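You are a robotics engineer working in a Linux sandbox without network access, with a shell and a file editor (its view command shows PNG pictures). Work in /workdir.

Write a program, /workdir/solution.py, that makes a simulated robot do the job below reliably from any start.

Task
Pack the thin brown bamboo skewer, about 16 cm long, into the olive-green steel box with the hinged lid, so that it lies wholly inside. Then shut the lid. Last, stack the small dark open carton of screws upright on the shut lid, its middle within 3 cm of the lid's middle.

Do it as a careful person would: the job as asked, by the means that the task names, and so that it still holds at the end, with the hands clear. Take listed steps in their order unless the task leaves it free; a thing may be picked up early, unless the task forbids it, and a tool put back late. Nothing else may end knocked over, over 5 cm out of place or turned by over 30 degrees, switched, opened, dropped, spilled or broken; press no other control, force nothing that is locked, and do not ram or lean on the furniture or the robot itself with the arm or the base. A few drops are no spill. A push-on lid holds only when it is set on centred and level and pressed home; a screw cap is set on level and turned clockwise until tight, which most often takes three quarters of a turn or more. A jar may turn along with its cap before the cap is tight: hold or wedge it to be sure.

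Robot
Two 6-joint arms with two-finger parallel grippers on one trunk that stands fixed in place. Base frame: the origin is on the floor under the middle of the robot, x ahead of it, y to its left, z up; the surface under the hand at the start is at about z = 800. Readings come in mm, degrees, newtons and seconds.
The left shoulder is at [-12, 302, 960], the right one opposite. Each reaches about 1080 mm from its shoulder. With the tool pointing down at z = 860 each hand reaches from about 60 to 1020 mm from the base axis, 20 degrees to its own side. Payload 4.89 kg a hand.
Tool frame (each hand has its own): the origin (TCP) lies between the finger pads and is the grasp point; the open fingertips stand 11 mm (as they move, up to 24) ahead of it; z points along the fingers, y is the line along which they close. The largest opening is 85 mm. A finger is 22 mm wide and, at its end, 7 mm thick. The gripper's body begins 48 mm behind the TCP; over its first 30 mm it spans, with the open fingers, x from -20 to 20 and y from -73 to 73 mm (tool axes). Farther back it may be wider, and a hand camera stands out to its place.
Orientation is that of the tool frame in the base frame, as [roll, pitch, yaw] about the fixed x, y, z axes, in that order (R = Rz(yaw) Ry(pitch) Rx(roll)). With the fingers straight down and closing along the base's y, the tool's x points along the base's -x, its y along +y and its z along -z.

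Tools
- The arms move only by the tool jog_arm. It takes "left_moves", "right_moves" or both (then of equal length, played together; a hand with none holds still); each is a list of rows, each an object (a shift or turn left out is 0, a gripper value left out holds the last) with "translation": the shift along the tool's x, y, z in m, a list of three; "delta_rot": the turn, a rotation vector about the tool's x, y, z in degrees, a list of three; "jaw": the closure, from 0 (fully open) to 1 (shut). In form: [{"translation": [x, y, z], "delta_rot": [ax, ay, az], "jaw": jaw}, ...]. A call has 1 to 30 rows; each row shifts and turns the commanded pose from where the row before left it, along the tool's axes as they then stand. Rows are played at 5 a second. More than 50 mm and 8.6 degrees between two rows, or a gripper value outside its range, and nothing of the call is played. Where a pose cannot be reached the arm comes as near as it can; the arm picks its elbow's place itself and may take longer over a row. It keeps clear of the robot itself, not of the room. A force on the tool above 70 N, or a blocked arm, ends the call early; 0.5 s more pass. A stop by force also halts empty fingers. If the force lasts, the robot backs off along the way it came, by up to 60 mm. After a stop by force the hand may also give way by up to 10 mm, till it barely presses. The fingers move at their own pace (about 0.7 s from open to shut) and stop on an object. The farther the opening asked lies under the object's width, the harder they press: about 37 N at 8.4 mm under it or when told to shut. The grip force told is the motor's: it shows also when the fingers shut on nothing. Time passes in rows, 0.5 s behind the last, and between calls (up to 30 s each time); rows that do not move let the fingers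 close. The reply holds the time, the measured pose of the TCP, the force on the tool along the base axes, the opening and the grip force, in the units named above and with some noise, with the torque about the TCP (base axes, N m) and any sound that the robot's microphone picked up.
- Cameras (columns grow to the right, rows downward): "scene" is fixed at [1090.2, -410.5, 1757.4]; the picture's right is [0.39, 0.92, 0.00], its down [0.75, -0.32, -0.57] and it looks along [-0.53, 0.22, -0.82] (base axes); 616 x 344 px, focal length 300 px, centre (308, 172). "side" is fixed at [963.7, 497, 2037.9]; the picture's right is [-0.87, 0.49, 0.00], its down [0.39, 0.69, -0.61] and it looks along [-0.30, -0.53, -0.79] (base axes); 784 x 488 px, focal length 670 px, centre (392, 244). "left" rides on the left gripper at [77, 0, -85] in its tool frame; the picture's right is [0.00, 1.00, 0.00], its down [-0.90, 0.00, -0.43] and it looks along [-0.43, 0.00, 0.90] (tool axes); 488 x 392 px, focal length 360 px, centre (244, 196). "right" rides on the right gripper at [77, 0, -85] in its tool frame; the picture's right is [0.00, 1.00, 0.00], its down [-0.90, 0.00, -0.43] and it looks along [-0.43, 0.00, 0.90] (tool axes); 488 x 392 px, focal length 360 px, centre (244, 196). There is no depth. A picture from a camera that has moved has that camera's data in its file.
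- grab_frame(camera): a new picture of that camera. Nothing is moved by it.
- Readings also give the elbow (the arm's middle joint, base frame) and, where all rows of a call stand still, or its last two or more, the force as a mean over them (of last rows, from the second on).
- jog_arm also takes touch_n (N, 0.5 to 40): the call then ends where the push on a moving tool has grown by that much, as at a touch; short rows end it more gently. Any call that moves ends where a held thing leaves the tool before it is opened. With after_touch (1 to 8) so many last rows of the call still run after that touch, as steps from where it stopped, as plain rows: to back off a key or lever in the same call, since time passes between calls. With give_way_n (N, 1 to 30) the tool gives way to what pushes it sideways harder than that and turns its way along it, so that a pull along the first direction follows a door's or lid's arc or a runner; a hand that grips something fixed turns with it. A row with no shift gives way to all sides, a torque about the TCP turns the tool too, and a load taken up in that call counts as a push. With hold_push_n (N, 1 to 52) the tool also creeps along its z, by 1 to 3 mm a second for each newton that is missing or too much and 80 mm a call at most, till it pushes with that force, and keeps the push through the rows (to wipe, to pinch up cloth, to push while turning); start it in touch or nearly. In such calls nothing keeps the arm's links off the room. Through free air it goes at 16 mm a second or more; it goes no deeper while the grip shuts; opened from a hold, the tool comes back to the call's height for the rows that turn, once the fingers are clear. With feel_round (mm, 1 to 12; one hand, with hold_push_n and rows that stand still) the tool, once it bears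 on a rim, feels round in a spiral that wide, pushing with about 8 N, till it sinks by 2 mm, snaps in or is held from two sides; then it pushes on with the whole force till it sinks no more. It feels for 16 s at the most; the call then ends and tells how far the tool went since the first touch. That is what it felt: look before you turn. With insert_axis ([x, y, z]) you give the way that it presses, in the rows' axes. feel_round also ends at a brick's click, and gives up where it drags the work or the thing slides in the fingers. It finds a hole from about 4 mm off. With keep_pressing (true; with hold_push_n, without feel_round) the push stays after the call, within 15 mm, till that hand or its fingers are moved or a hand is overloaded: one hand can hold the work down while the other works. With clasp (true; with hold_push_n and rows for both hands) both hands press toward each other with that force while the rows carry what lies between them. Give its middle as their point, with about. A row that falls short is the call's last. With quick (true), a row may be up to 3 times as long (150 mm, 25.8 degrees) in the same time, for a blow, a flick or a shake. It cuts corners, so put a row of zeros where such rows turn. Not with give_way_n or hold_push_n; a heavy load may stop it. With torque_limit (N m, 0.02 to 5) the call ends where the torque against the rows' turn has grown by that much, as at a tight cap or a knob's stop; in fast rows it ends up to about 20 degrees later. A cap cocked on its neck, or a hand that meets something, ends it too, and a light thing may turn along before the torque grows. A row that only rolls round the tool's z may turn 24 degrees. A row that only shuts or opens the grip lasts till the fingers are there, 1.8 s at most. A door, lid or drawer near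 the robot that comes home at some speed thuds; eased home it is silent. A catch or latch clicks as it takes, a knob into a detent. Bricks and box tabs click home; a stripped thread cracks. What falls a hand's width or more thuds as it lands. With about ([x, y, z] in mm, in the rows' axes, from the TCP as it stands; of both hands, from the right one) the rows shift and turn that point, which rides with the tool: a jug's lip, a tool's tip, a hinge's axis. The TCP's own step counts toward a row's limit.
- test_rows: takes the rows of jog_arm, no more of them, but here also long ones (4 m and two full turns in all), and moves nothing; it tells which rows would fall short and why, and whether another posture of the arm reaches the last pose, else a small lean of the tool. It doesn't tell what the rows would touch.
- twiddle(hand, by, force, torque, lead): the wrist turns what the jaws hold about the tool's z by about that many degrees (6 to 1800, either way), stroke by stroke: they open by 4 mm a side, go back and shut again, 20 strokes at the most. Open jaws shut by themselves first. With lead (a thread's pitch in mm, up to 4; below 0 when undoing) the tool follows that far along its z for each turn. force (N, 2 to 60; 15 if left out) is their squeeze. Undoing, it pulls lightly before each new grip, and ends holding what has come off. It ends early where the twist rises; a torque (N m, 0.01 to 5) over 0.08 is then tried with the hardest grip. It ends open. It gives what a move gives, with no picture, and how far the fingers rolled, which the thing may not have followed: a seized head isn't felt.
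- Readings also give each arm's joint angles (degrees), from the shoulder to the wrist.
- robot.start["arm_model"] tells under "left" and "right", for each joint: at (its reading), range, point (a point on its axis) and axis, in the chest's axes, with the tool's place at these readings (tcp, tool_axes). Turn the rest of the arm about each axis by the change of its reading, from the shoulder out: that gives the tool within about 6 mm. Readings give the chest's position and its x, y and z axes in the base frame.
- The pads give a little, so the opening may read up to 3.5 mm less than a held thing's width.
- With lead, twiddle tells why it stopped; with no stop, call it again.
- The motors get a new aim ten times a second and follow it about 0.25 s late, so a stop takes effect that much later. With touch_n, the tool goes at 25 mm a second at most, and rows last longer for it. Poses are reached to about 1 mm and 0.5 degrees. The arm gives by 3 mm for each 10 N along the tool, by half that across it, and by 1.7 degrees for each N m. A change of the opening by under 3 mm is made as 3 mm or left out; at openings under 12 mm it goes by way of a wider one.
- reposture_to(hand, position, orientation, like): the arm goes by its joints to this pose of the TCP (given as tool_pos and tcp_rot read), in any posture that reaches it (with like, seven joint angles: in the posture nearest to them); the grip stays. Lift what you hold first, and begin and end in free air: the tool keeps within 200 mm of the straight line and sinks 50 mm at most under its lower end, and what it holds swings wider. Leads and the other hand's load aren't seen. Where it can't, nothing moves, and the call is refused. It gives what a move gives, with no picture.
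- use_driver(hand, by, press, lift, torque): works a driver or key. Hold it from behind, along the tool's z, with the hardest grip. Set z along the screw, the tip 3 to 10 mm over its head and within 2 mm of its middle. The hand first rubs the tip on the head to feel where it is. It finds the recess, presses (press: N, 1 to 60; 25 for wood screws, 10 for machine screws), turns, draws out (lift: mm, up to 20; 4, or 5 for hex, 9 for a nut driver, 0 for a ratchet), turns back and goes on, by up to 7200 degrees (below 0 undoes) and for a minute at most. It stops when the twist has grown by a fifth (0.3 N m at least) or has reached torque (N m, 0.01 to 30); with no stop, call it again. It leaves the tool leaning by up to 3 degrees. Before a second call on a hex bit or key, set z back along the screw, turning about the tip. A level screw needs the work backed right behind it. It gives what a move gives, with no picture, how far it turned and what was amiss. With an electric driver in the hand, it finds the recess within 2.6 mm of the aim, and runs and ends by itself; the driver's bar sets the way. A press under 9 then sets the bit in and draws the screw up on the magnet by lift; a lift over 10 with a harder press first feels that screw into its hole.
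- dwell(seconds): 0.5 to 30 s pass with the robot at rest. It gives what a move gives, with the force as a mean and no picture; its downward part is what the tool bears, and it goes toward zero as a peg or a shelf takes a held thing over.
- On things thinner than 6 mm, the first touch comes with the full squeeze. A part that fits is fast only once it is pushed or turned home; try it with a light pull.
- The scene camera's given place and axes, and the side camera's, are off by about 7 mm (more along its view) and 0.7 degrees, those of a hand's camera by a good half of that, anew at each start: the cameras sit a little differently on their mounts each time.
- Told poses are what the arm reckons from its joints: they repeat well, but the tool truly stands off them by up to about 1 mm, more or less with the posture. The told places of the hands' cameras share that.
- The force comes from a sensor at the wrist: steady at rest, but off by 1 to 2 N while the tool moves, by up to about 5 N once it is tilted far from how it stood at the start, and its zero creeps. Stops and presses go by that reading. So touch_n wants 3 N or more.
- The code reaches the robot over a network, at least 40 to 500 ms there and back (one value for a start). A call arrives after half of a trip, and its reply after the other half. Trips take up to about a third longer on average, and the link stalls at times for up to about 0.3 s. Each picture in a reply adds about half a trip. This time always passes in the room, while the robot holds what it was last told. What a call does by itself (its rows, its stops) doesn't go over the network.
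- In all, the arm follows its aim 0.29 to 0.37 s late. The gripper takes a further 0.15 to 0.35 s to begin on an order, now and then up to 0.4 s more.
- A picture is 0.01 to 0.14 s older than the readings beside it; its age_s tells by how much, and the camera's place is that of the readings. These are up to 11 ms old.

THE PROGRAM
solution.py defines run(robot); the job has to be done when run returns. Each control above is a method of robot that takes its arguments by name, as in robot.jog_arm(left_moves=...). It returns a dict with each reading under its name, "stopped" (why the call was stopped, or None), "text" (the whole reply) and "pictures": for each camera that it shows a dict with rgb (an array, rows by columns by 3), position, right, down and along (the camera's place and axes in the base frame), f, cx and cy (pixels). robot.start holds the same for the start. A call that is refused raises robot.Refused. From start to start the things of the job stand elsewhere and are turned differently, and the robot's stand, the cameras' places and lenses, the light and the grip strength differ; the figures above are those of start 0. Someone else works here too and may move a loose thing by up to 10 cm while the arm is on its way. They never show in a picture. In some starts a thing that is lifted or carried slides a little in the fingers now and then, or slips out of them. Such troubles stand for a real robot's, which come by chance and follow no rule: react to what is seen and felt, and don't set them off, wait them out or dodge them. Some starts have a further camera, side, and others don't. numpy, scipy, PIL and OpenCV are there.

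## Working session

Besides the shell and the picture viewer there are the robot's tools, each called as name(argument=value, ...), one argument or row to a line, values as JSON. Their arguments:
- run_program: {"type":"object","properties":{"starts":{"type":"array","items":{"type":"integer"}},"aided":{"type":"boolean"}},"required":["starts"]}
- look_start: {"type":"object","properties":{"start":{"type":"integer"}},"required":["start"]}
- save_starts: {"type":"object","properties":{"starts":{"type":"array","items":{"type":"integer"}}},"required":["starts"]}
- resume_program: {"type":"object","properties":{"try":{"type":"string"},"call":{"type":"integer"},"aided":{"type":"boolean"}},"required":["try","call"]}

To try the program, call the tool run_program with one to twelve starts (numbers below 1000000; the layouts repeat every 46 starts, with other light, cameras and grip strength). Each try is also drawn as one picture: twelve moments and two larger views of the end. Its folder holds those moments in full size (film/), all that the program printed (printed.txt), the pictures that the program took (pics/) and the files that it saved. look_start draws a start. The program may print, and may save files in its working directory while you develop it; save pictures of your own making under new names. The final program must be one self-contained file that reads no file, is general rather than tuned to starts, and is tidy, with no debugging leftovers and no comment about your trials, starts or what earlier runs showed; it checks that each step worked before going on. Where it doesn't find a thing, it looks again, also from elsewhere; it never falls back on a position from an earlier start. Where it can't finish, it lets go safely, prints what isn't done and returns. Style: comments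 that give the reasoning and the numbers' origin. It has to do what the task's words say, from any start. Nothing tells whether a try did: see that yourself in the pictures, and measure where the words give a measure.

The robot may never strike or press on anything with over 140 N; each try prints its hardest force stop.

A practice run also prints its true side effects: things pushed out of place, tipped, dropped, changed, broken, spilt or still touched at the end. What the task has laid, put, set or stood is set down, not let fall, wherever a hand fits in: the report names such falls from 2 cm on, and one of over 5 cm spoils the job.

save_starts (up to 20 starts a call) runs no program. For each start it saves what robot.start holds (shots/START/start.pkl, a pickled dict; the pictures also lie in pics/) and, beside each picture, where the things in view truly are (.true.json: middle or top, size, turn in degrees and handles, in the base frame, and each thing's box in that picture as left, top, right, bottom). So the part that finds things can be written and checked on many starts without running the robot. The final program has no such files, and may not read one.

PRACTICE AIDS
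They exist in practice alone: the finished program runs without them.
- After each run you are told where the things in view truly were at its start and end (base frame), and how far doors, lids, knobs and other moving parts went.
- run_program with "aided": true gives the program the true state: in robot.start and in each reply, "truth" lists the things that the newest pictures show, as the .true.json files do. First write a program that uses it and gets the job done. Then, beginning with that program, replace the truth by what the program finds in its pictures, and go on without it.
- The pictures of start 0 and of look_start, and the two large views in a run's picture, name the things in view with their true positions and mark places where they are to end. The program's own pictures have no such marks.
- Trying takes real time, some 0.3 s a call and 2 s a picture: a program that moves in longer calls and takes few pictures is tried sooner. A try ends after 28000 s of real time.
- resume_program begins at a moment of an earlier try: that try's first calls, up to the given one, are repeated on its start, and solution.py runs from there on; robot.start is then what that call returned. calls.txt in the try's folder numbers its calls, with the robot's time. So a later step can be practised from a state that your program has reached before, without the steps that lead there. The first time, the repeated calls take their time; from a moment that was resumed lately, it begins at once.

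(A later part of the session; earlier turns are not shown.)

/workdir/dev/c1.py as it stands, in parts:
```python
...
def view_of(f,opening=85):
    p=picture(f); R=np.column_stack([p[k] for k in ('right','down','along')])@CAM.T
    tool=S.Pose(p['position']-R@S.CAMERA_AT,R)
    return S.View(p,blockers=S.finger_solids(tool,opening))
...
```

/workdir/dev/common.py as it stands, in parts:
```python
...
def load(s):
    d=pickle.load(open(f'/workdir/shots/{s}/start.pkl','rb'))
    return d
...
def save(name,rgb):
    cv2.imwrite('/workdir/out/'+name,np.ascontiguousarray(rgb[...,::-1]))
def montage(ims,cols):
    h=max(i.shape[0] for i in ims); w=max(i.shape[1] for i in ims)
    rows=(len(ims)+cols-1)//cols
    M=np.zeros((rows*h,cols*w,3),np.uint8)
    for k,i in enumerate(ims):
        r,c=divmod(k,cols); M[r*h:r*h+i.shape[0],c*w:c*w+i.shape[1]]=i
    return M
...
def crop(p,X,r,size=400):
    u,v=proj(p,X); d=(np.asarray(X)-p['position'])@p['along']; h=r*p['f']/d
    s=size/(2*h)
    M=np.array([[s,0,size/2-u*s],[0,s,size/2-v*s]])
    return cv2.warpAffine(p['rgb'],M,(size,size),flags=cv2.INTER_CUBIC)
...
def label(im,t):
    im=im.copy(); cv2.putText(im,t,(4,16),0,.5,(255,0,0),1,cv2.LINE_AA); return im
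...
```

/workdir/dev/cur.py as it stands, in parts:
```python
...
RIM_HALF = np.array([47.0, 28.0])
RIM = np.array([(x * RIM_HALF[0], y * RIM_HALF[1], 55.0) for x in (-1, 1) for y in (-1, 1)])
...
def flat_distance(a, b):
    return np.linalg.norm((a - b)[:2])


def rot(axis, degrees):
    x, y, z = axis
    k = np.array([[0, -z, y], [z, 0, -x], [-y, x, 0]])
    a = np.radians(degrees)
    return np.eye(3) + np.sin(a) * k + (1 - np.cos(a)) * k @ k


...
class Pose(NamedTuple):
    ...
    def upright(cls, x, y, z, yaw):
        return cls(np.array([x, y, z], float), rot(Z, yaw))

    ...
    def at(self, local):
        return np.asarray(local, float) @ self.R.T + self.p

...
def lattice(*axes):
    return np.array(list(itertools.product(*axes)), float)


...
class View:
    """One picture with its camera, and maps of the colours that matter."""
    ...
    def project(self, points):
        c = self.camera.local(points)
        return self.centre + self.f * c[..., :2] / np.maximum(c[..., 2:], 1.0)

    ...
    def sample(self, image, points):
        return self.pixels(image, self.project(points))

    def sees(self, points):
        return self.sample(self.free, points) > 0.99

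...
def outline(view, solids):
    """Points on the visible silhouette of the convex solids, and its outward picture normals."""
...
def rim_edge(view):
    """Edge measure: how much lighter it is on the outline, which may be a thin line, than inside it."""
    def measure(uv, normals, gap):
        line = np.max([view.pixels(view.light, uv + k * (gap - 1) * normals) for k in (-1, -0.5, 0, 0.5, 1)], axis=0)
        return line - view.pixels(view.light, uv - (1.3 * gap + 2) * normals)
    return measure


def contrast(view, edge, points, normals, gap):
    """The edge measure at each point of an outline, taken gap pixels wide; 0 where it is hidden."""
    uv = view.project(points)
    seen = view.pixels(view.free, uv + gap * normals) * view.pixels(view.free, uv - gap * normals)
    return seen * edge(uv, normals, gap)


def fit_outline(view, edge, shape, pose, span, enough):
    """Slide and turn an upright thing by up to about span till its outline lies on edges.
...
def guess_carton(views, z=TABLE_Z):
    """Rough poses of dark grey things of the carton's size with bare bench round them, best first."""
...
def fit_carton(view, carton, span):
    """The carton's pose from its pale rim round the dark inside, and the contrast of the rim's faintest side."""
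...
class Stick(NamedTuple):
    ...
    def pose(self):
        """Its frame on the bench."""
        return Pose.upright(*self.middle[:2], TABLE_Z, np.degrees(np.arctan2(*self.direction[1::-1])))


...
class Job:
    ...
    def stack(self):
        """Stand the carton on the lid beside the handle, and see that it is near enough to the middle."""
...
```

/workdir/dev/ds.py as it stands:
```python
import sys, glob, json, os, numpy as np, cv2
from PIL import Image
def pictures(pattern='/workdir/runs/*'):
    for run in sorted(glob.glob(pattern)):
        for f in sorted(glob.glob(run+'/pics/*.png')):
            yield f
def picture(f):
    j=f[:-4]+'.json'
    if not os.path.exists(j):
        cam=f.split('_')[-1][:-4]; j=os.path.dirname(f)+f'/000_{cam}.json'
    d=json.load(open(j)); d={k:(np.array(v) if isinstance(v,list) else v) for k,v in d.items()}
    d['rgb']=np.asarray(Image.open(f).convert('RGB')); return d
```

View /workdir/out/m.png

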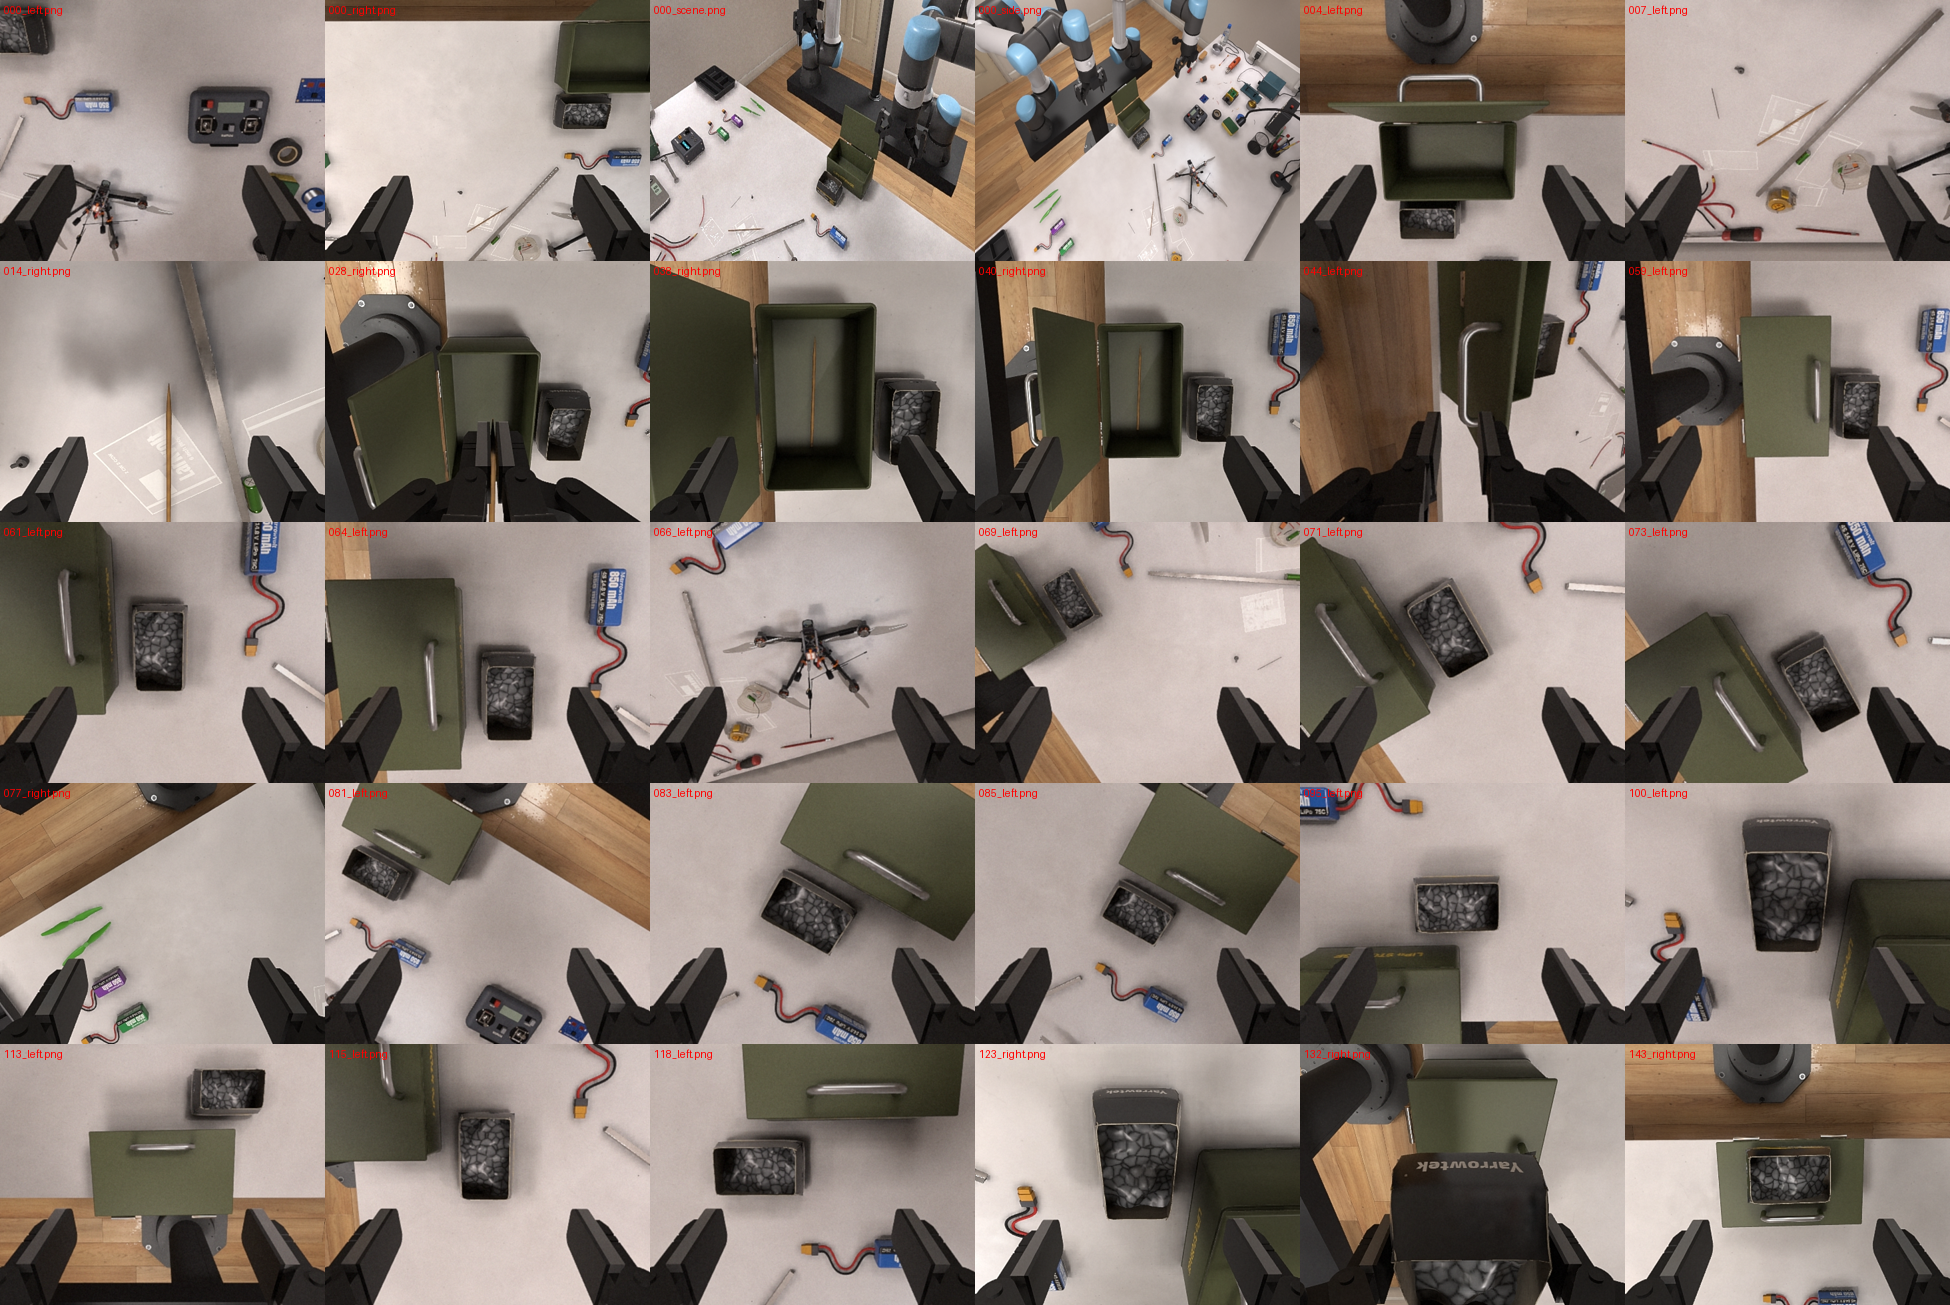

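```bash
cd /workdir/dev && cat > /tmp/q2.py <<'E'
import sys; sys.path.insert(0,'/workdir/dev')
from c1 import *
import cv2
run='/workdir/runs/047_start43421/pics/'
ims=[]
def detail(view,carton,span=20):
    carton, found, local = S.fit_outline(view, S.rim_edge(view), lambda pose: [pose.at(S.RIM)], carton, span, 0.35)
    across=np.arange(-8,6.1,0.5)
    print('fit',carton.p.round(1),round(carton.yaw,1), S.fit_carton(view,carton,8)[1])
    for q in range(4):
        turn,(out,length)=S.rot(S.Z,90*q),np.roll(S.RIM_HALF,q)
        strip=S.lattice(out+across,np.linspace(-.85,.85,30)*length,[S.RIM[0,2]])
        strip=carton.at(strip@turn.T).reshape(len(across),-1,3)
        seen,sharp=view.sees(strip).all(0),found[local@turn[:,0]>out-.1]>.08
        pr=np.median(view.sample(view.light,strip[:,seen]),axis=1)
        print(q,'seen',seen.mean().round(2),'sharp',sharp.mean().round(2),'pk',across[pr.argmax()],' '.join('%2d'%x for x in pr*100))
    return carton
for n in ('061_left','064_left','071_left','073_left','083_left','085_left'):
    print(n); v=view_of(run+n+'.png'); c=detail(v,S.Pose.upright(561,73,800,90))
    im=cv2.imread(run+n+'.png'); m=v.project(c.p+[0,0,50]).astype(int)
    k=4; im=cv2.resize(im,None,fx=k,fy=k,interpolation=cv2.INTER_CUBIC)
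    for uv in v.project(c.at(S.RIM)): cv2.circle(im,tuple(np.int32((uv+.5)*k)),3,(0,0,255),-1)
    ims.append(cv2.getRectSubPix(im,(640,680),tuple(np.float32(m*k))))
cv2.imwrite('/workdir/out/q1.png',np.vstack([np.hstack(ims[:3]),np.hstack(ims[3:])]))
E
python3 /tmp/q2.py; ls; cat c5.py
```

```text
061_left
fit [557.9  76.8 800. ] 89.5 0.10621852
0 seen 1.0 sharp 0.67 pk 0.0 29 28 31 32 32 31 31 32 33 33 35 36 35 33 36 38 42 39 34 31 30 31 31 32 33 34 34 34 34
1 seen 1.0 sharp 0.88 pk 0.0 28 29 31 30 29 29 27 26 25 26 28 28 32 37 43 48 53 52 47 40 35 29 28 27 27 27 28 30 32
2 seen 1.0 sharp 1.0 pk 6.0  6  7  7  7  8  8  9 10 11 11 14 18 32 47 64 73 80 82 82 82 82 82 82 83 83 83 84 84 85
3 seen 1.0 sharp 1.0 pk 5.0 21 19 18 19 19 20 18 17 16 16 15 15 16 21 31 44 54 58 56 55 54 56 59 63 67 70 70 70 70
064_left
fit [557.4  77.4 800. ] 89.2 0.19493717
0 seen 1.0 sharp 0.71 pk 0.0 30 29 30 30 30 31 30 30 30 30 29 30 32 35 41 45 50 45 37 31 27 26 25 26 26 26 27 27 27
1 seen 1.0 sharp 0.91 pk 0.0 28 29 28 29 29 30 30 30 29 30 32 32 33 35 46 56 59 57 53 49 48 48 46 45 45 45 44 41 34
2 seen 1.0 sharp 1.0 pk 6.0 13 13 13 14 14 15 15 15 15 18 21 36 52 72 88 95 98 99 98 98 98 98 99 99 100 100 100 101 101
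3 seen 1.0 sharp 1.0 pk 6.0 21 20 19 18 18 17 17 16 16 17 18 19 21 26 42 55 66 70 72 74 76 77 79 79 79 80 80 80 81
071_left
fit [561.   76.8 800. ] 89.5 0.18208987
0 seen 1.0 sharp 0.93 pk 0.0 29 28 29 31 32 33 31 29 28 29 28 29 29 32 39 49 52 51 46 44 45 46 47 47 44 38 33 32 31
1 seen 1.0 sharp 0.71 pk 0.0 23 22 21 21 22 22 22 22 22 22 21 21 23 28 33 38 40 39 35 33 32 33 34 35 36 36 37 38 39
2 seen 1.0 sharp 1.0 pk 6.0  8  7  7  7  6  6  6  6  6  6  7 11 21 37 53 66 72 74 73 73 74 74 75 76 76 77 78 79 79
3 seen 1.0 sharp 1.0 pk 6.0 25 24 23 22 21 19 18 18 19 19 18 17 18 21 33 45 54 53 46 44 43 44 45 47 48 49 51 55 60
073_left
fit [560.2  77.4 800. ] 89.7 0.21476024
0 seen 1.0 sharp 0.79 pk 0.0 31 31 31 31 31 32 32 31 32 32 33 33 33 35 41 48 54 49 40 32 26 24 25 25 25 25 26 26 26
1 seen 1.0 sharp 0.82 pk 0.0 29 31 29 27 27 25 24 24 24 25 28 30 32 35 45 53 56 54 48 40 34 32 32 33 34 36 37 39 40
2 seen 0.9 sharp 1.0 pk 6.0 12 12 12 13 13 13 13 13 14 15 19 28 42 59 75 85 90 92 92 92 92 92 92 92 93 93 94 94 95
3 seen 0.9 sharp 1.0 pk 6.0 26 25 22 21 22 22 22 21 21 21 19 19 20 26 38 51 60 61 58 56 55 56 58 60 64 68 71 73 73
083_left
fit [556.9  68.2 800. ] 90.2 0.15694249
0 seen 1.0 sharp 1.0 pk 0.0 28 26 26 28 28 29 27 26 27 26 27 27 31 39 48 56 57 53 48 44 44 47 49 51 52 53 54 55 56
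1 seen 1.0 sharp 0.67 pk 0.0 35 34 32 30 30 30 31 30 31 30 29 29 28 29 34 39 47 47 44 40 38 37 37 37 37 36 35 35 34
2 seen 1.0 sharp 1.0 pk 6.0  8  7  7  7  6  6  6  6  5  6  6  9 14 25 43 59 66 67 67 66 66 66 69 72 75 77 77 77 77
3 seen 1.0 sharp 1.0 pk 6.0 17 16 16 16 16 17 18 18 19 19 19 21 24 34 47 61 68 72 72 72 72 72 72 73 73 74 75 75 75
085_left
fit [556.5  67.8 800. ] 89.5 0.100960314
0 seen 1.0 sharp 0.9 pk 0.5 31 31 31 31 32 32 32 31 30 29 28 29 33 38 47 52 56 57 54 50 47 45 46 47 48 49 50 51 53
1 seen 1.0 sharp 0.61 pk 0.5 36 37 37 36 34 33 31 30 30 32 32 32 33 35 39 41 43 44 42 39 36 35 34 33 33 32 32 32 31
2 seen 1.0 sharp 1.0 pk 6.0  9  8  7  7  7  8  8  7  7  7  8 12 21 31 42 52 57 58 58 57 55 55 55 55 56 60 64 68 71
3 seen 1.0 sharp 1.0 pk 6.0 17 17 16 16 15 16 16 17 18 18 20 23 30 38 48 57 64 67 70 70 70 70 70 70 70 71 71 72 72
b1.py
b2.py
bag.py
build.py
c1.py
c2.py
c3.py
c4.py
c5.py
c6.py
c7.py
c8.py
cache.pkl
cache.py
col.py
common.py
cur.py
dbg1.py
devtail.py
ds.py
e1.py
e10.py
e11.py
e12.py
e13.py
e14.py
e15.py
e16.py
e17.py
e18.py
e19.py
e2.py
e20.py
e21.py
e22.py
e23.py
e24.py
e25.py
e26.py
e27.py
e3.py
e4.py
e5.py
e6.py
e7.py
e8.py
e9.py
ed.py
ev1.py
ev2.py
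exp2.py
exp3.py
exp4.py
exp5.py
exp6.py
exp_tail.py
feas.py
feas2.py
final_v1.py
final_v2.py
inj1.py
kin.py
lg.py
lib.py
m.py
mkcur.py
mkexp.py
mot.py
moved.py
ov.py
ov2.py
parts
piv.py
q.py
sheet.py
slides.py
sm.py
st.py
t1.py
w1.py
w2.py
w3.py
x1.py
from c4 import *
def work3(f):
    v=view_of(f)
    if v.camera.p[2]<1000 or v.camera.R[2,2]>-0.5: return None
    fits=[]
    for z in (800.,891.):
        ray=v.camera.R[:,2]; c=v.camera.p+ray*(z+40-v.camera.p[2])/ray[2]
        if not 190<np.linalg.norm(c-v.camera.p)<460: continue
        g=[p for p in S.guess_carton([v],z) if S.flat_distance(p.p,c)<70][:1]
        if v.sample(v.dark*v.grey,c+S.lattice((-15,0,15),(-15,0,15),(0,))).mean()>0.6: g+=[S.Pose.upright(*c[:2],z,y) for y in range(0,180,20)]
        fits+=[S.fit_carton(v,p,20) for p in g]
    if not fits: return None
    c,s=max(fits,key=lambda x:x[1])
    if s<0.45: return None
    return (f,0,c.p,c.yaw,s,line(v,c),blob(v,c),np.linalg.norm(c.p+[0,0,40]-v.camera.p))
if __name__=='__main__':
    fs=[f for pat in ('01[5-9]*','02*','03*','04*') for f in pictures('/workdir/runs/'+pat) if f.endswith(('left.png','right.png'))]
    with Pool(2) as p: T=[r for r in p.map(work3,fs,10) if r]
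    pickle.dump(T,open('/tmp/c5.pkl','wb')); print(len(T))
    print(np.percentile([r[4:8] for r in T],[0,1,2,5,10,50,90,95,98,99,100],axis=0).round(3))
    ims=[]
    for f,kind,p,yaw,s,a,b,t in sorted(T,key=lambda r:-r[6])[:30]+sorted(T,key=lambda r:r[5])[:20]:
        P=picture(f); P['rgb']=P['rgb'].copy(); v=view_of(f); c=S.Pose.upright(*p,yaw)
        cv2.polylines(P['rgb'],[cv2.convexHull(np.int32(v.project(c.at(S.RIM))))],True,(0,255,0),1)
        ims.append(label(crop(P,p+[0,0,50],85,190),'%.2f s%.2f b%.2f %d'%(a,s,b,t)))
    save('m.png',montage(ims,10))
```

View /workdir/out/q1.png

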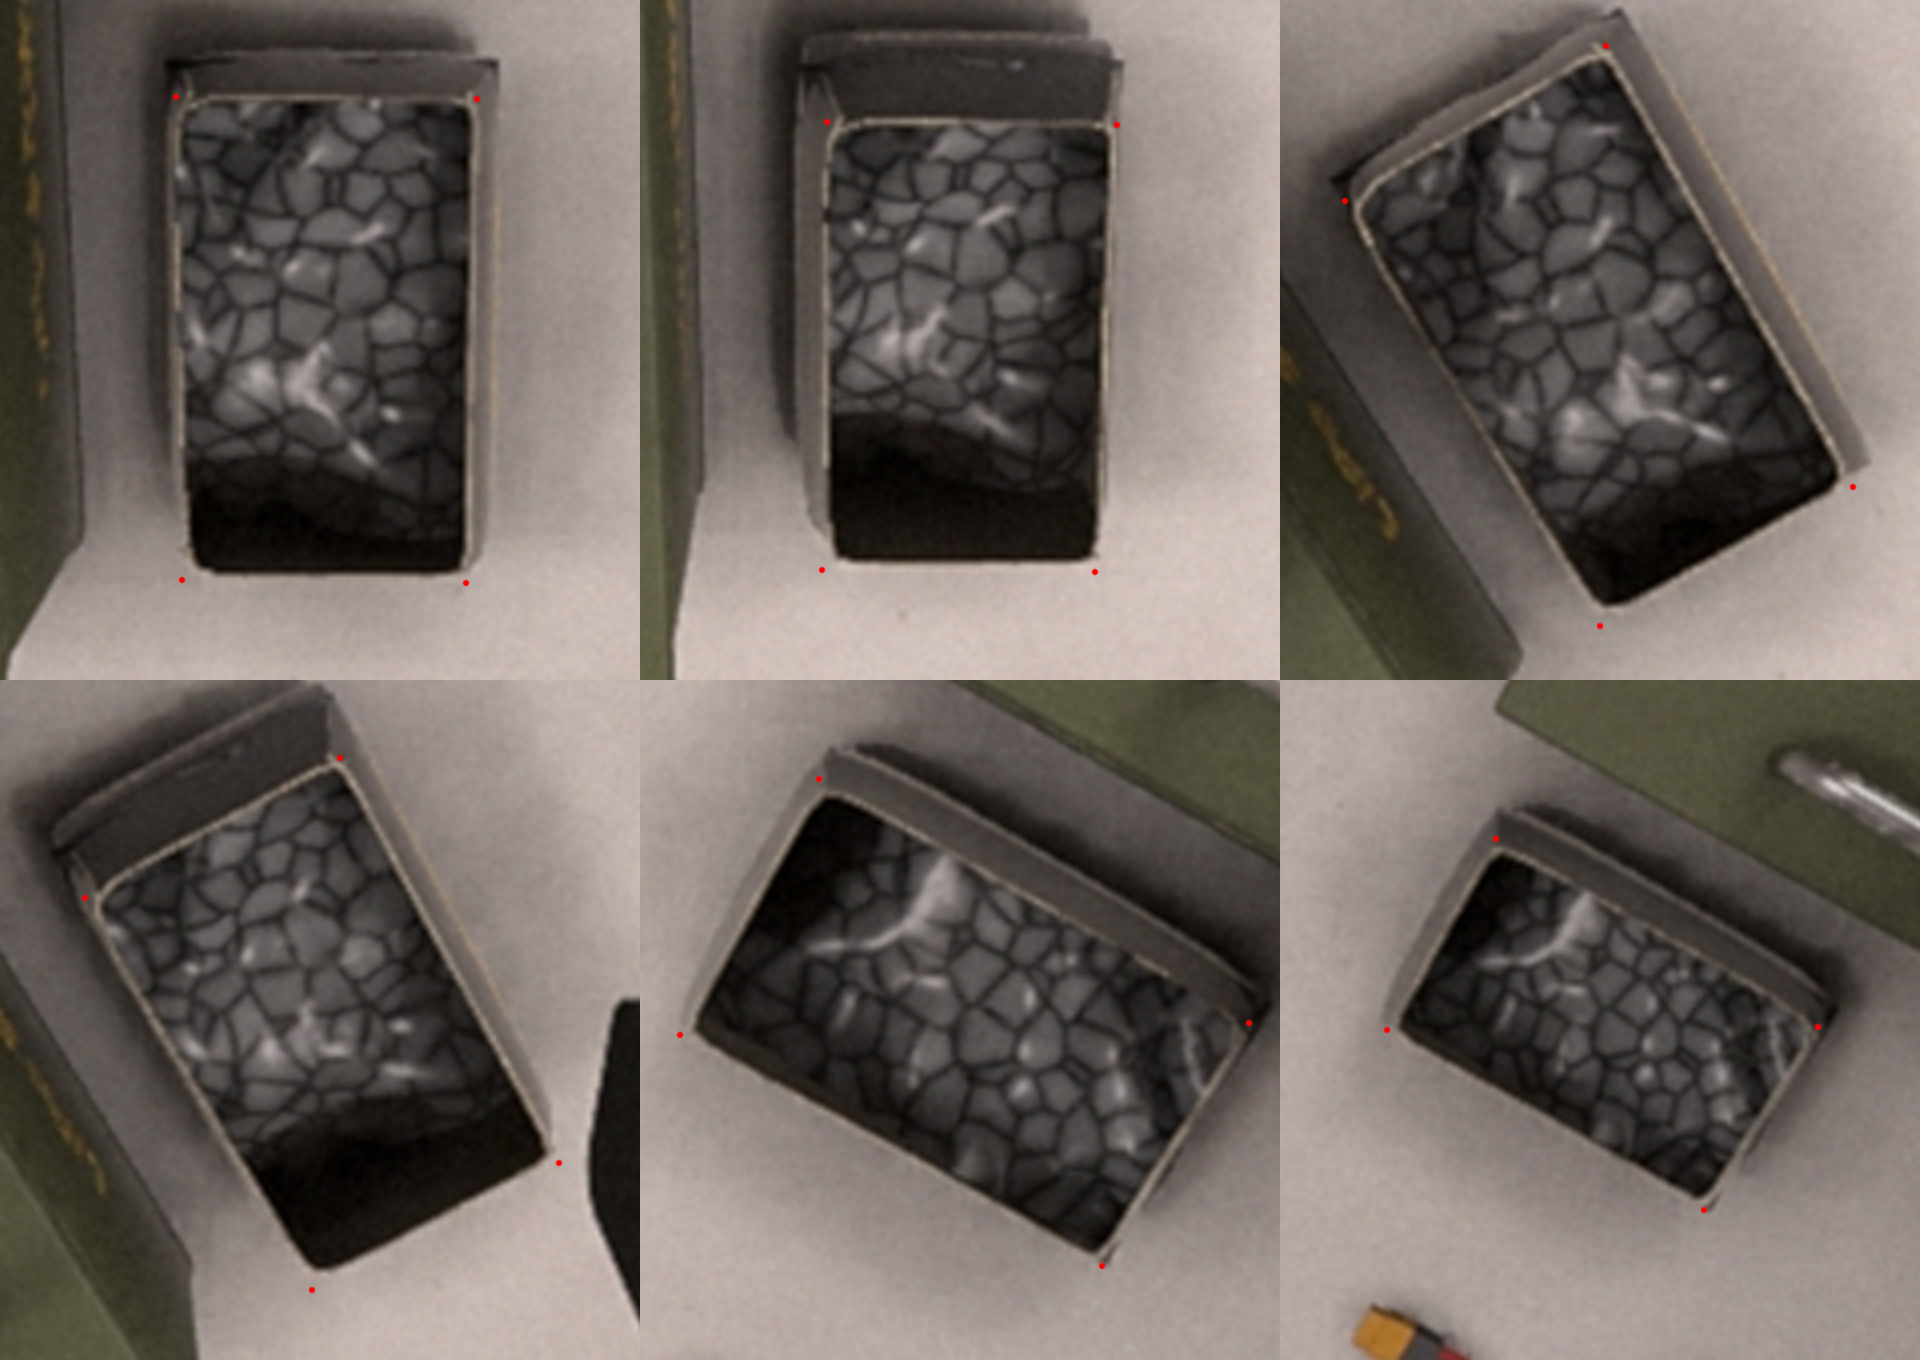

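```bash
cd /workdir/dev && cat > /tmp/q3.py <<'E'
import sys; sys.path.insert(0,'/workdir/dev')
from c1 import *
import cv2
run='/workdir/runs/047_start43421/pics/'
sv=[view_of(run+'000_left.png'),view_of(run+'000_right.png'),S.View(picture(run+'000_scene.png')),S.View(picture(run+'000_side.png'))]
print('start',[(p.p.round(),round(p.yaw)) for p in S.guess_carton(sv)])
ims=[]
for n in ('061_left','064_left','069_left','071_left','073_left','081_left','083_left','116_left'):
    v=view_of(run+n+'.png'); print(n)
    im=cv2.imread(run+n+'.png')
    m=cv2.cvtColor(np.uint8(255*v.dark*v.grey),cv2.COLOR_GRAY2BGR)
    for p in S.guess_carton([v]):
        c,s=S.fit_carton(v,p,20); print('  ',p.p.round(),round(p.yaw),'->',c.p.round(1),round(c.yaw,1),round(s,3))
        cv2.polylines(im,[np.int32(v.project(p.at(S.RIM))[[0,1,3,2]])],True,(255,0,0),1)
        cv2.polylines(im,[np.int32(v.project(c.at(S.RIM))[[0,1,3,2]])],True,(0,0,255),1)
    ims.append(np.vstack([im,m]))
cv2.imwrite('/workdir/out/q1.png',np.vstack([np.hstack(ims[:4]),np.hstack(ims[4:])]))
E
python3 /tmp/q3.py
```

```text
start [(array([562.,  74., 800.]), 90), (array([1098.,  626.,  800.]), 90), (array([714., 410., 800.]), 0), (array([530., 138., 800.]), 135)]
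061_left
   [546.  66. 800.] 165 -> [538.5  59.4 800. ] 179.4 0.0
   [546. 146. 800.] 165 -> [540.1 118.7 800. ] 163.1 0.0
064_left
   [546. 106. 800.] 15 -> [540.5 124.1 800. ] -1.5 0.0
   [442. 242. 800.] 0 -> [450.1 224.2 800. ] -1.3 0.0
069_left
   [562.  50. 800.] 0 -> [556.4  58.3 800. ] 0.5 0.0
   [546. 162. 800.] 165 -> [555.2 134.  800. ] -178.3 0.0
071_left
   [554.  74. 800.] 165 -> [542.1  57.  800. ] 179.0 0.0
   [546. 146. 800.] 165 -> [547.6 120.1 800. ] 166.7 0.0
073_left
   [546. 114. 800.] 15 -> [542.1 118.8 800. ] -2.3 0.068
   [450. 258. 800.] 0 -> [459.7 245.  800. ] -1.0 0.0
   [506. 210. 800.] 120 -> [483.2 205.6 800. ] 136.4 0.0
081_left
   [538.  98. 800.] 30 -> [533.  117.5 800. ] 25.2 0.0
   [426. 234. 800.] 0 -> [433.2 231.  800. ] 0.7 0.0
   [658. 434. 800.] 120 -> [653.5 412.9 800. ] 92.5 0.0
   [730. 402. 800.] 45 -> [721.4 408.2 800. ] 77.9 0.0
083_left
   [546.  58. 800.] 165 -> [537.4  49.2 800. ] -178.9 0.0
   [546. 130. 800.] 165 -> [539.1 112.2 800. ] 178.7 0.0Traceback (most recent call last):
  File "/tmp/q3.py", line 9, in <module>
    v=view_of(run+n+'.png'); print(n)
  File "/workdir/dev/c1.py", line 6, in view_of
    p=picture(f); R=np.column_stack([p[k] for k in ('right','down','along')])@CAM.T
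  File "/workdir/dev/ds.py", line 12, in picture
    d['rgb']=np.asarray(Image.open(f).convert('RGB')); return d
                        ~~~~~~~~~~^^^
    fp = builtins.open(filename, "rb")
FileNotFoundError: [Errno 2] No such file or directory: '/workdir/runs/047_start43421/pics/116_left.png'
```

View /workdir/out/q1.png

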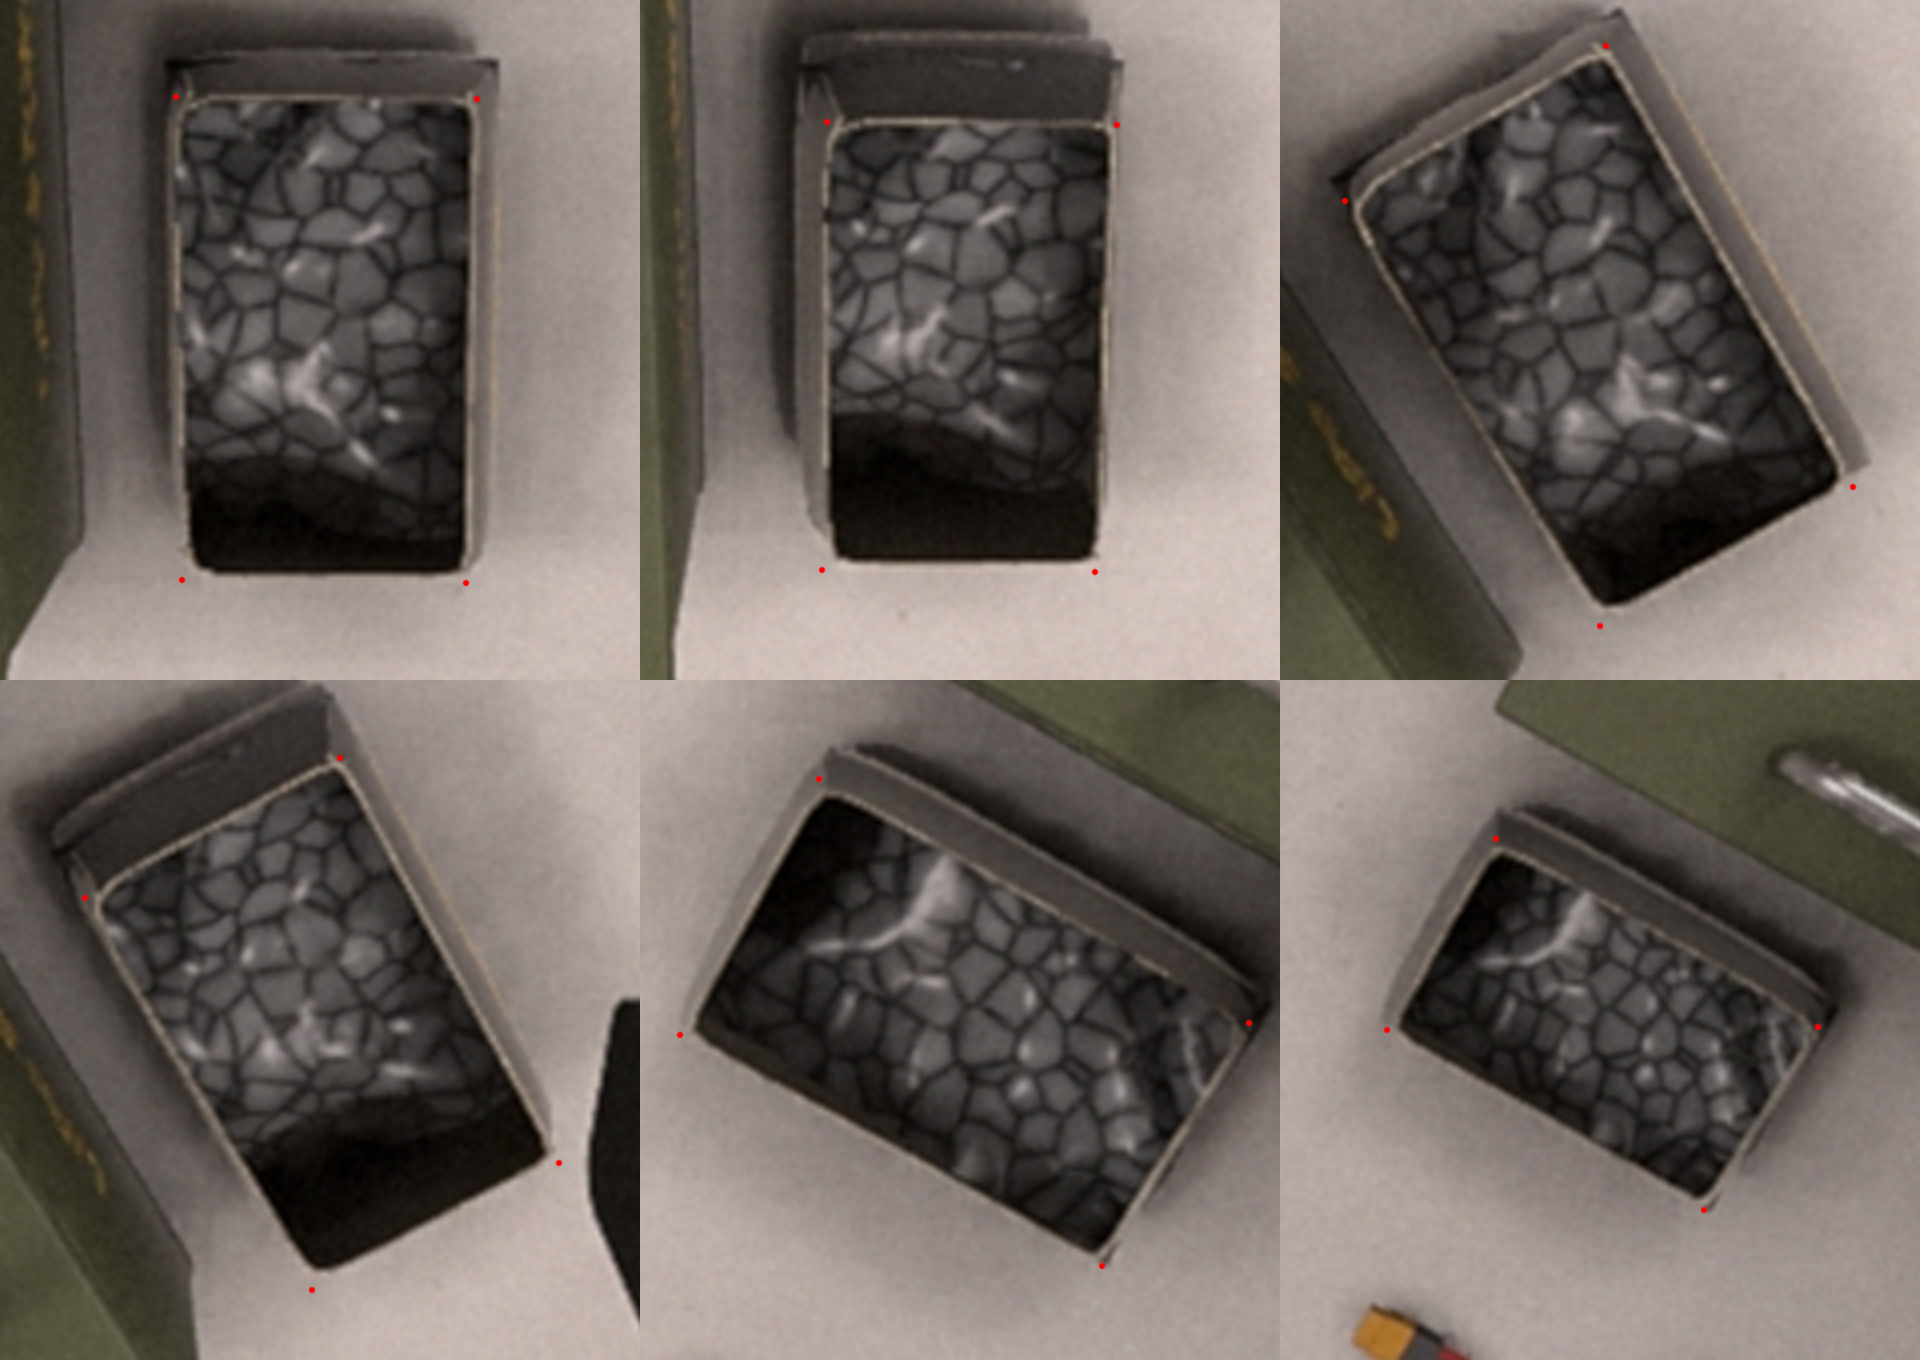

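```bash
cd /workdir/dev && cat > d1.py <<'E'
from c1 import *
import time
def seek_rim(view, centre):
    ticks = np.arange(-170.0, 171.0)
    best, found = -1, None
    plane = np.stack(np.broadcast_arrays(ticks[:, None], ticks, S.RIM[0, 2]), -1)
    top = view.sample(np.where(view.free>0, view.light, np.nan).astype(np.float32), centre + plane) if 0 else view.sample(view.light, centre+plane)
    for yaw in range(0, 180, 2):
        light = cv2.warpAffine(top, cv2.getRotationMatrix2D((170, 170), -yaw, 1), top.shape)
        sides = []
        for axis, (out, length) in enumerate((S.RIM_HALF, S.RIM_HALF[::-1])):
            size = (int(1.7 * length) | 1, 1) if axis == 0 else (1, int(1.7 * length) | 1)
            lines = cv2.blur(light, size)
            ridge = cv2.dilate(lines, np.ones((5, 1) if axis == 0 else (1, 5)))
            for sign in (-1, 1):
                sides.append(np.roll(ridge, -sign * int(out), axis) - np.roll(lines, -sign * int(out - 5), axis))
        score = np.min(sides, 0)[60:-60, 60:-60]
        if score.max() > best:
            i, j = np.unravel_index(score.argmax(), score.shape)
            best, found = score.max(), S.Pose.upright(*centre, yaw) @ S.Pose.upright(i - 110, j - 110, 0, 0)
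    return found, best
if __name__=='__main__':
    run='/workdir/runs/047_start43421/pics/'
    for n in ('061_left','064_left','069_left','071_left','073_left','081_left','083_left','085_left'):
        v=view_of(run+n+'.png'); t=time.time()
        p,b=seek_rim(v,np.array([520.,110,800])); c,s=S.fit_carton(v,p,8)
        print(n,p.p.round(),round(p.yaw),round(b,3),c.p.round(1),round(c.yaw,1),round(s,3),round(time.time()-t,2))
    run='/workdir/runs/045_start42058/pics/'
    for n in ('084_left','110_left','136_left','139_left'):
        v=view_of(run+n+'.png'); t=time.time()
        p,b=seek_rim(v,np.array([500.,200,891])); c,s=S.fit_carton(v,p,8)
        print(n,p.p.round(),round(p.yaw),round(b,3),c.p.round(1),round(c.yaw,1),round(s,3),round(time.time()-t,2))
E
python3 d1.py; cat common.py | head -40; ls /workdir/runs/*/pics/*left.png /workdir/runs/*/pics/*right.png | wc -l
```

```text
061_left [561.  75. 800.] 90 0.119 [557.9  76.7 800. ] 89.5 0.105 0.11
064_left [560.  75. 800.] 90 0.158 [557.4  77.2 800. ] 89.0 0.195 0.1
069_left [562.  76. 800.] 90 0.131 [561.6  78.  800. ] 89.9 0.124 0.1
071_left [559.  75. 800.] 90 0.196 [561.1  76.7 800. ] 89.4 0.182 0.1
073_left [583.  43. 800.] 152 0.185 [583.7  42.7 800. ] 155.1 0.0 0.1
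081_left [556.  66. 800.] 90 0.125 [555.1  66.7 800. ] 90.3 0.121 0.09
083_left [555.  66. 800.] 90 0.142 [556.9  68.1 800. ] 90.1 0.157 0.1
085_left [554.  65. 800.] 90 0.124 [556.5  67.9 800. ] 89.6 0.097 0.1
084_left [522. 158. 891.] 20 0.12 [527.5 154.4 891. ] 31.5 0.0 0.1
110_left [483. 191. 891.] 122 0.161 [483.9 188.3 891. ] 121.4 0.0 0.11
136_left [483. 191. 891.] 120 0.182 [483.1 189.1 891. ] 121.4 0.175 0.1
139_left [484. 190. 891.] 122 0.15 [482.  190.1 891. ] 122.3 0.182 0.1
import pickle, json, glob, os, numpy as np, cv2
def load(s):
    d=pickle.load(open(f'/workdir/shots/{s}/start.pkl','rb'))
    return d
def truth(s):
    T={}
    for f in glob.glob(f'/workdir/shots/{s}/pics/*.true.json'):
        cam=f.split('_')[-1].split('.')[0]
        for t in json.load(open(f))['things']:
            T.setdefault(t['name'],dict(t,cams=[]))['cams'].append(cam)
    return T
def starts():
    return sorted(int(x) for x in os.listdir('/workdir/shots'))
def save(name,rgb):
    cv2.imwrite('/workdir/out/'+name,np.ascontiguousarray(rgb[...,::-1]))
def montage(ims,cols):
    h=max(i.shape[0] for i in ims); w=max(i.shape[1] for i in ims)
    rows=(len(ims)+cols-1)//cols
    M=np.zeros((rows*h,cols*w,3),np.uint8)
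    for k,i in enumerate(ims):
        r,c=divmod(k,cols); M[r*h:r*h+i.shape[0],c*w:c*w+i.shape[1]]=i
    return M
def proj(p,X):
    X=np.asarray(X,float)-p['position']
    z=X@p['along']
    return np.stack([p['cx']+p['f']*(X@p['right'])/z,p['cy']+p['f']*(X@p['down'])/z],-1)
def crop(p,X,r,size=400):
    u,v=proj(p,X); d=(np.asarray(X)-p['position'])@p['along']; h=r*p['f']/d
    s=size/(2*h)
    M=np.array([[s,0,size/2-u*s],[0,s,size/2-v*s]])
    return cv2.warpAffine(p['rgb'],M,(size,size),flags=cv2.INTER_CUBIC)
def grabs(run):
    return {os.path.basename(f)[:-4]:pickle.load(open(f,'rb')) for f in sorted(glob.glob(f'/workdir/runs/{run}/g*.pkl'))}
def label(im,t):
    im=im.copy(); cv2.putText(im,t,(4,16),0,.5,(255,0,0),1,cv2.LINE_AA); return im
def ray(p,u,v):
    d=p['along']+p['right']*(u-p['cx'])/p['f']+p['down']*(v-p['cy'])/p['f']; return d/np.linalg.norm(d)
def tri(obs):
    A=np.zeros((3,3));b=np.zeros(3)
    for p,u,v in obs:
4519
```

```bash
cd /workdir/dev && cat > d2.py <<'E'
# Truth set: poses of the carton in each run, then every hand picture that shows one of them in full.
from c1 import *
def feats(view, carton):
    """per-side contrast, edge share, and inside measures"""
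    pts,nor=S.outline(view,[carton.at(S.RIM)])
    if len(pts)<12: return None
    per_mm=view.f/view.camera.local(carton.at(S.RIM))[:,2].mean()
    found=S.contrast(view,S.rim_edge(view),pts,nor,1+1.6*per_mm); local=carton.local(pts)
    across=np.arange(-8,3.1,0.5); C=[];H=[];B=[];V=[]
    for q in range(4):
        turn,(out,length)=S.rot(S.Z,90*q),np.roll(S.RIM_HALF,q)
        strip=S.lattice(out+across,np.linspace(-.85,.85,30)*length,[S.RIM[0,2]])
        strip=carton.at(strip@turn.T).reshape(len(across),-1,3)
        seen,sharp=view.sees(strip).all(0),found[local@turn[:,0]>out-.1]>.08
        if seen.mean()<0.5 or not len(sharp): return None
        light=view.sample(view.light,strip[:,seen]); pr=np.median(light,axis=1)
        C.append(pr[across>=-3].max()-pr[across<=-4].mean()); H.append(sharp.mean()); V.append(seen.mean())
        B.extend(light[(across>=-5)&(across<=-3)].ravel())
    return dict(C=np.array(C),H=np.array(H),B=np.percentile(B,90),V=np.array(V))
def fit(view,p,span=20):
    return S.fit_outline(view,S.rim_edge(view),lambda pose:[pose.at(S.RIM)],p,span,0.35)[0]
def per_run(run):
    fs=[f for f in pictures(run) if f.endswith(('left.png','right.png'))]
    views={}
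    for f in fs:
        v=view_of(f)
        if v.camera.p[2]>1000 and v.camera.R[2,2]<-0.5: views[f]=v
    poses=[]
    for f,v in views.items():
        for z in (800.,891.):
            ray=v.camera.R[:,2]; c=v.camera.p+ray*(z+40-v.camera.p[2])/ray[2]
            if not 170<np.linalg.norm(c-v.camera.p)<460: continue
            if v.sample(v.dark*v.grey,c+S.lattice((-15,0,15),(-15,0,15),(0,))).mean()<0.6: continue
            for y in range(0,180,30):
                p,s=S.fit_carton(v,S.Pose.upright(*c[:2],z,y),20)
                if s>0.15 and not any(np.linalg.norm(p.p-o.p)<8 for o in poses): poses.append(p)
    out=[]
    for f,v in views.items():
        best=None
        for p in poses:
            d=np.linalg.norm(p.p+[0,0,40]-v.camera.p)
            if d>470 or not v.sees(p.at(S.RIM*[.6,.6,1])).all(): continue
            c=fit(v,p,12); F=feats(v,c)
            if F and F['B']<0.7 and F['H'].mean()>0.55 and F['C'].min()>0.02 and (best is None or F['H'].mean()>best['H'].mean()):
                best=dict(F,f=f,p=c.p,yaw=c.yaw,d=d)
        if best: out.append(best)
    return out
if __name__=='__main__':
    runs=[r for pat in ('01[5-9]*','02*','03*','04*') for r in sorted(glob.glob('/workdir/runs/'+pat))]
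    with Pool(2) as p: T=sum(p.map(per_run,runs,1),[])
    pickle.dump(T,open('/tmp/d2.pkl','wb')); print(len(runs),len(T))
E
time OMP_NUM_THREADS=1 OPENBLAS_NUM_THREADS=1 python3 d2.py
```

```text
202 634
real	2m0.157s
user	3m46.161s
sys	0m10.115s
```

```bash
cd /workdir/dev && cat > d3.py <<'E'
from d2 import *
from common import crop, montage, label, save
def show(rows,name,text):
    ims=[]
    for r in rows:
        P=picture(r['f']); P['rgb']=P['rgb'].copy(); v=view_of(r['f']); c=S.Pose.upright(*r['p'],r['yaw'])
        for uv in v.project(c.at(S.RIM)): cv2.circle(P['rgb'],tuple(np.int32(uv+.5)),2,(0,255,0),-1)
        ims.append(label(crop(P,r['p']+[0,0,50],80,190),text(r)))
    save(name,montage(ims,10))
def old(r): return r['C'].min() if r['H'].min()>0.3 and r['B']<0.62 else 0
def wk(r):
    v=view_of(r['f']); t=S.Pose.upright(*r['p'],r['yaw'])
    fits=[S.fit_carton(v,p,20) for p in S.guess_carton([v],r['p'][2])]
    return any(s>=0.11 and S.flat_distance(c.p,t.p)<6 for c,s in fits)
if __name__=='__main__':
    T=pickle.load(open('/tmp/d2.pkl','rb'))
    print('rejected with a good seed',sum(old(r)<0.11 for r in T),'of',len(T))
    far=[r for r in T if r['d']>200 and old(r)>=0.11]
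    with Pool(2) as p: ok=p.map(wk,far,10)
    print('own guess fails',len(far)-sum(ok),'of',len(far))
    show(sorted(T,key=old)[:50],'m.png',lambda r:'%.2f h%.2f b%.2f %d'%(r['C'].min(),r['H'].min(),r['B'],r['d']))
E
OMP_NUM_THREADS=1 python3 d3.py
```

```text
rejected with a good seed 48 of 634
own guess fails 67 of 438
```

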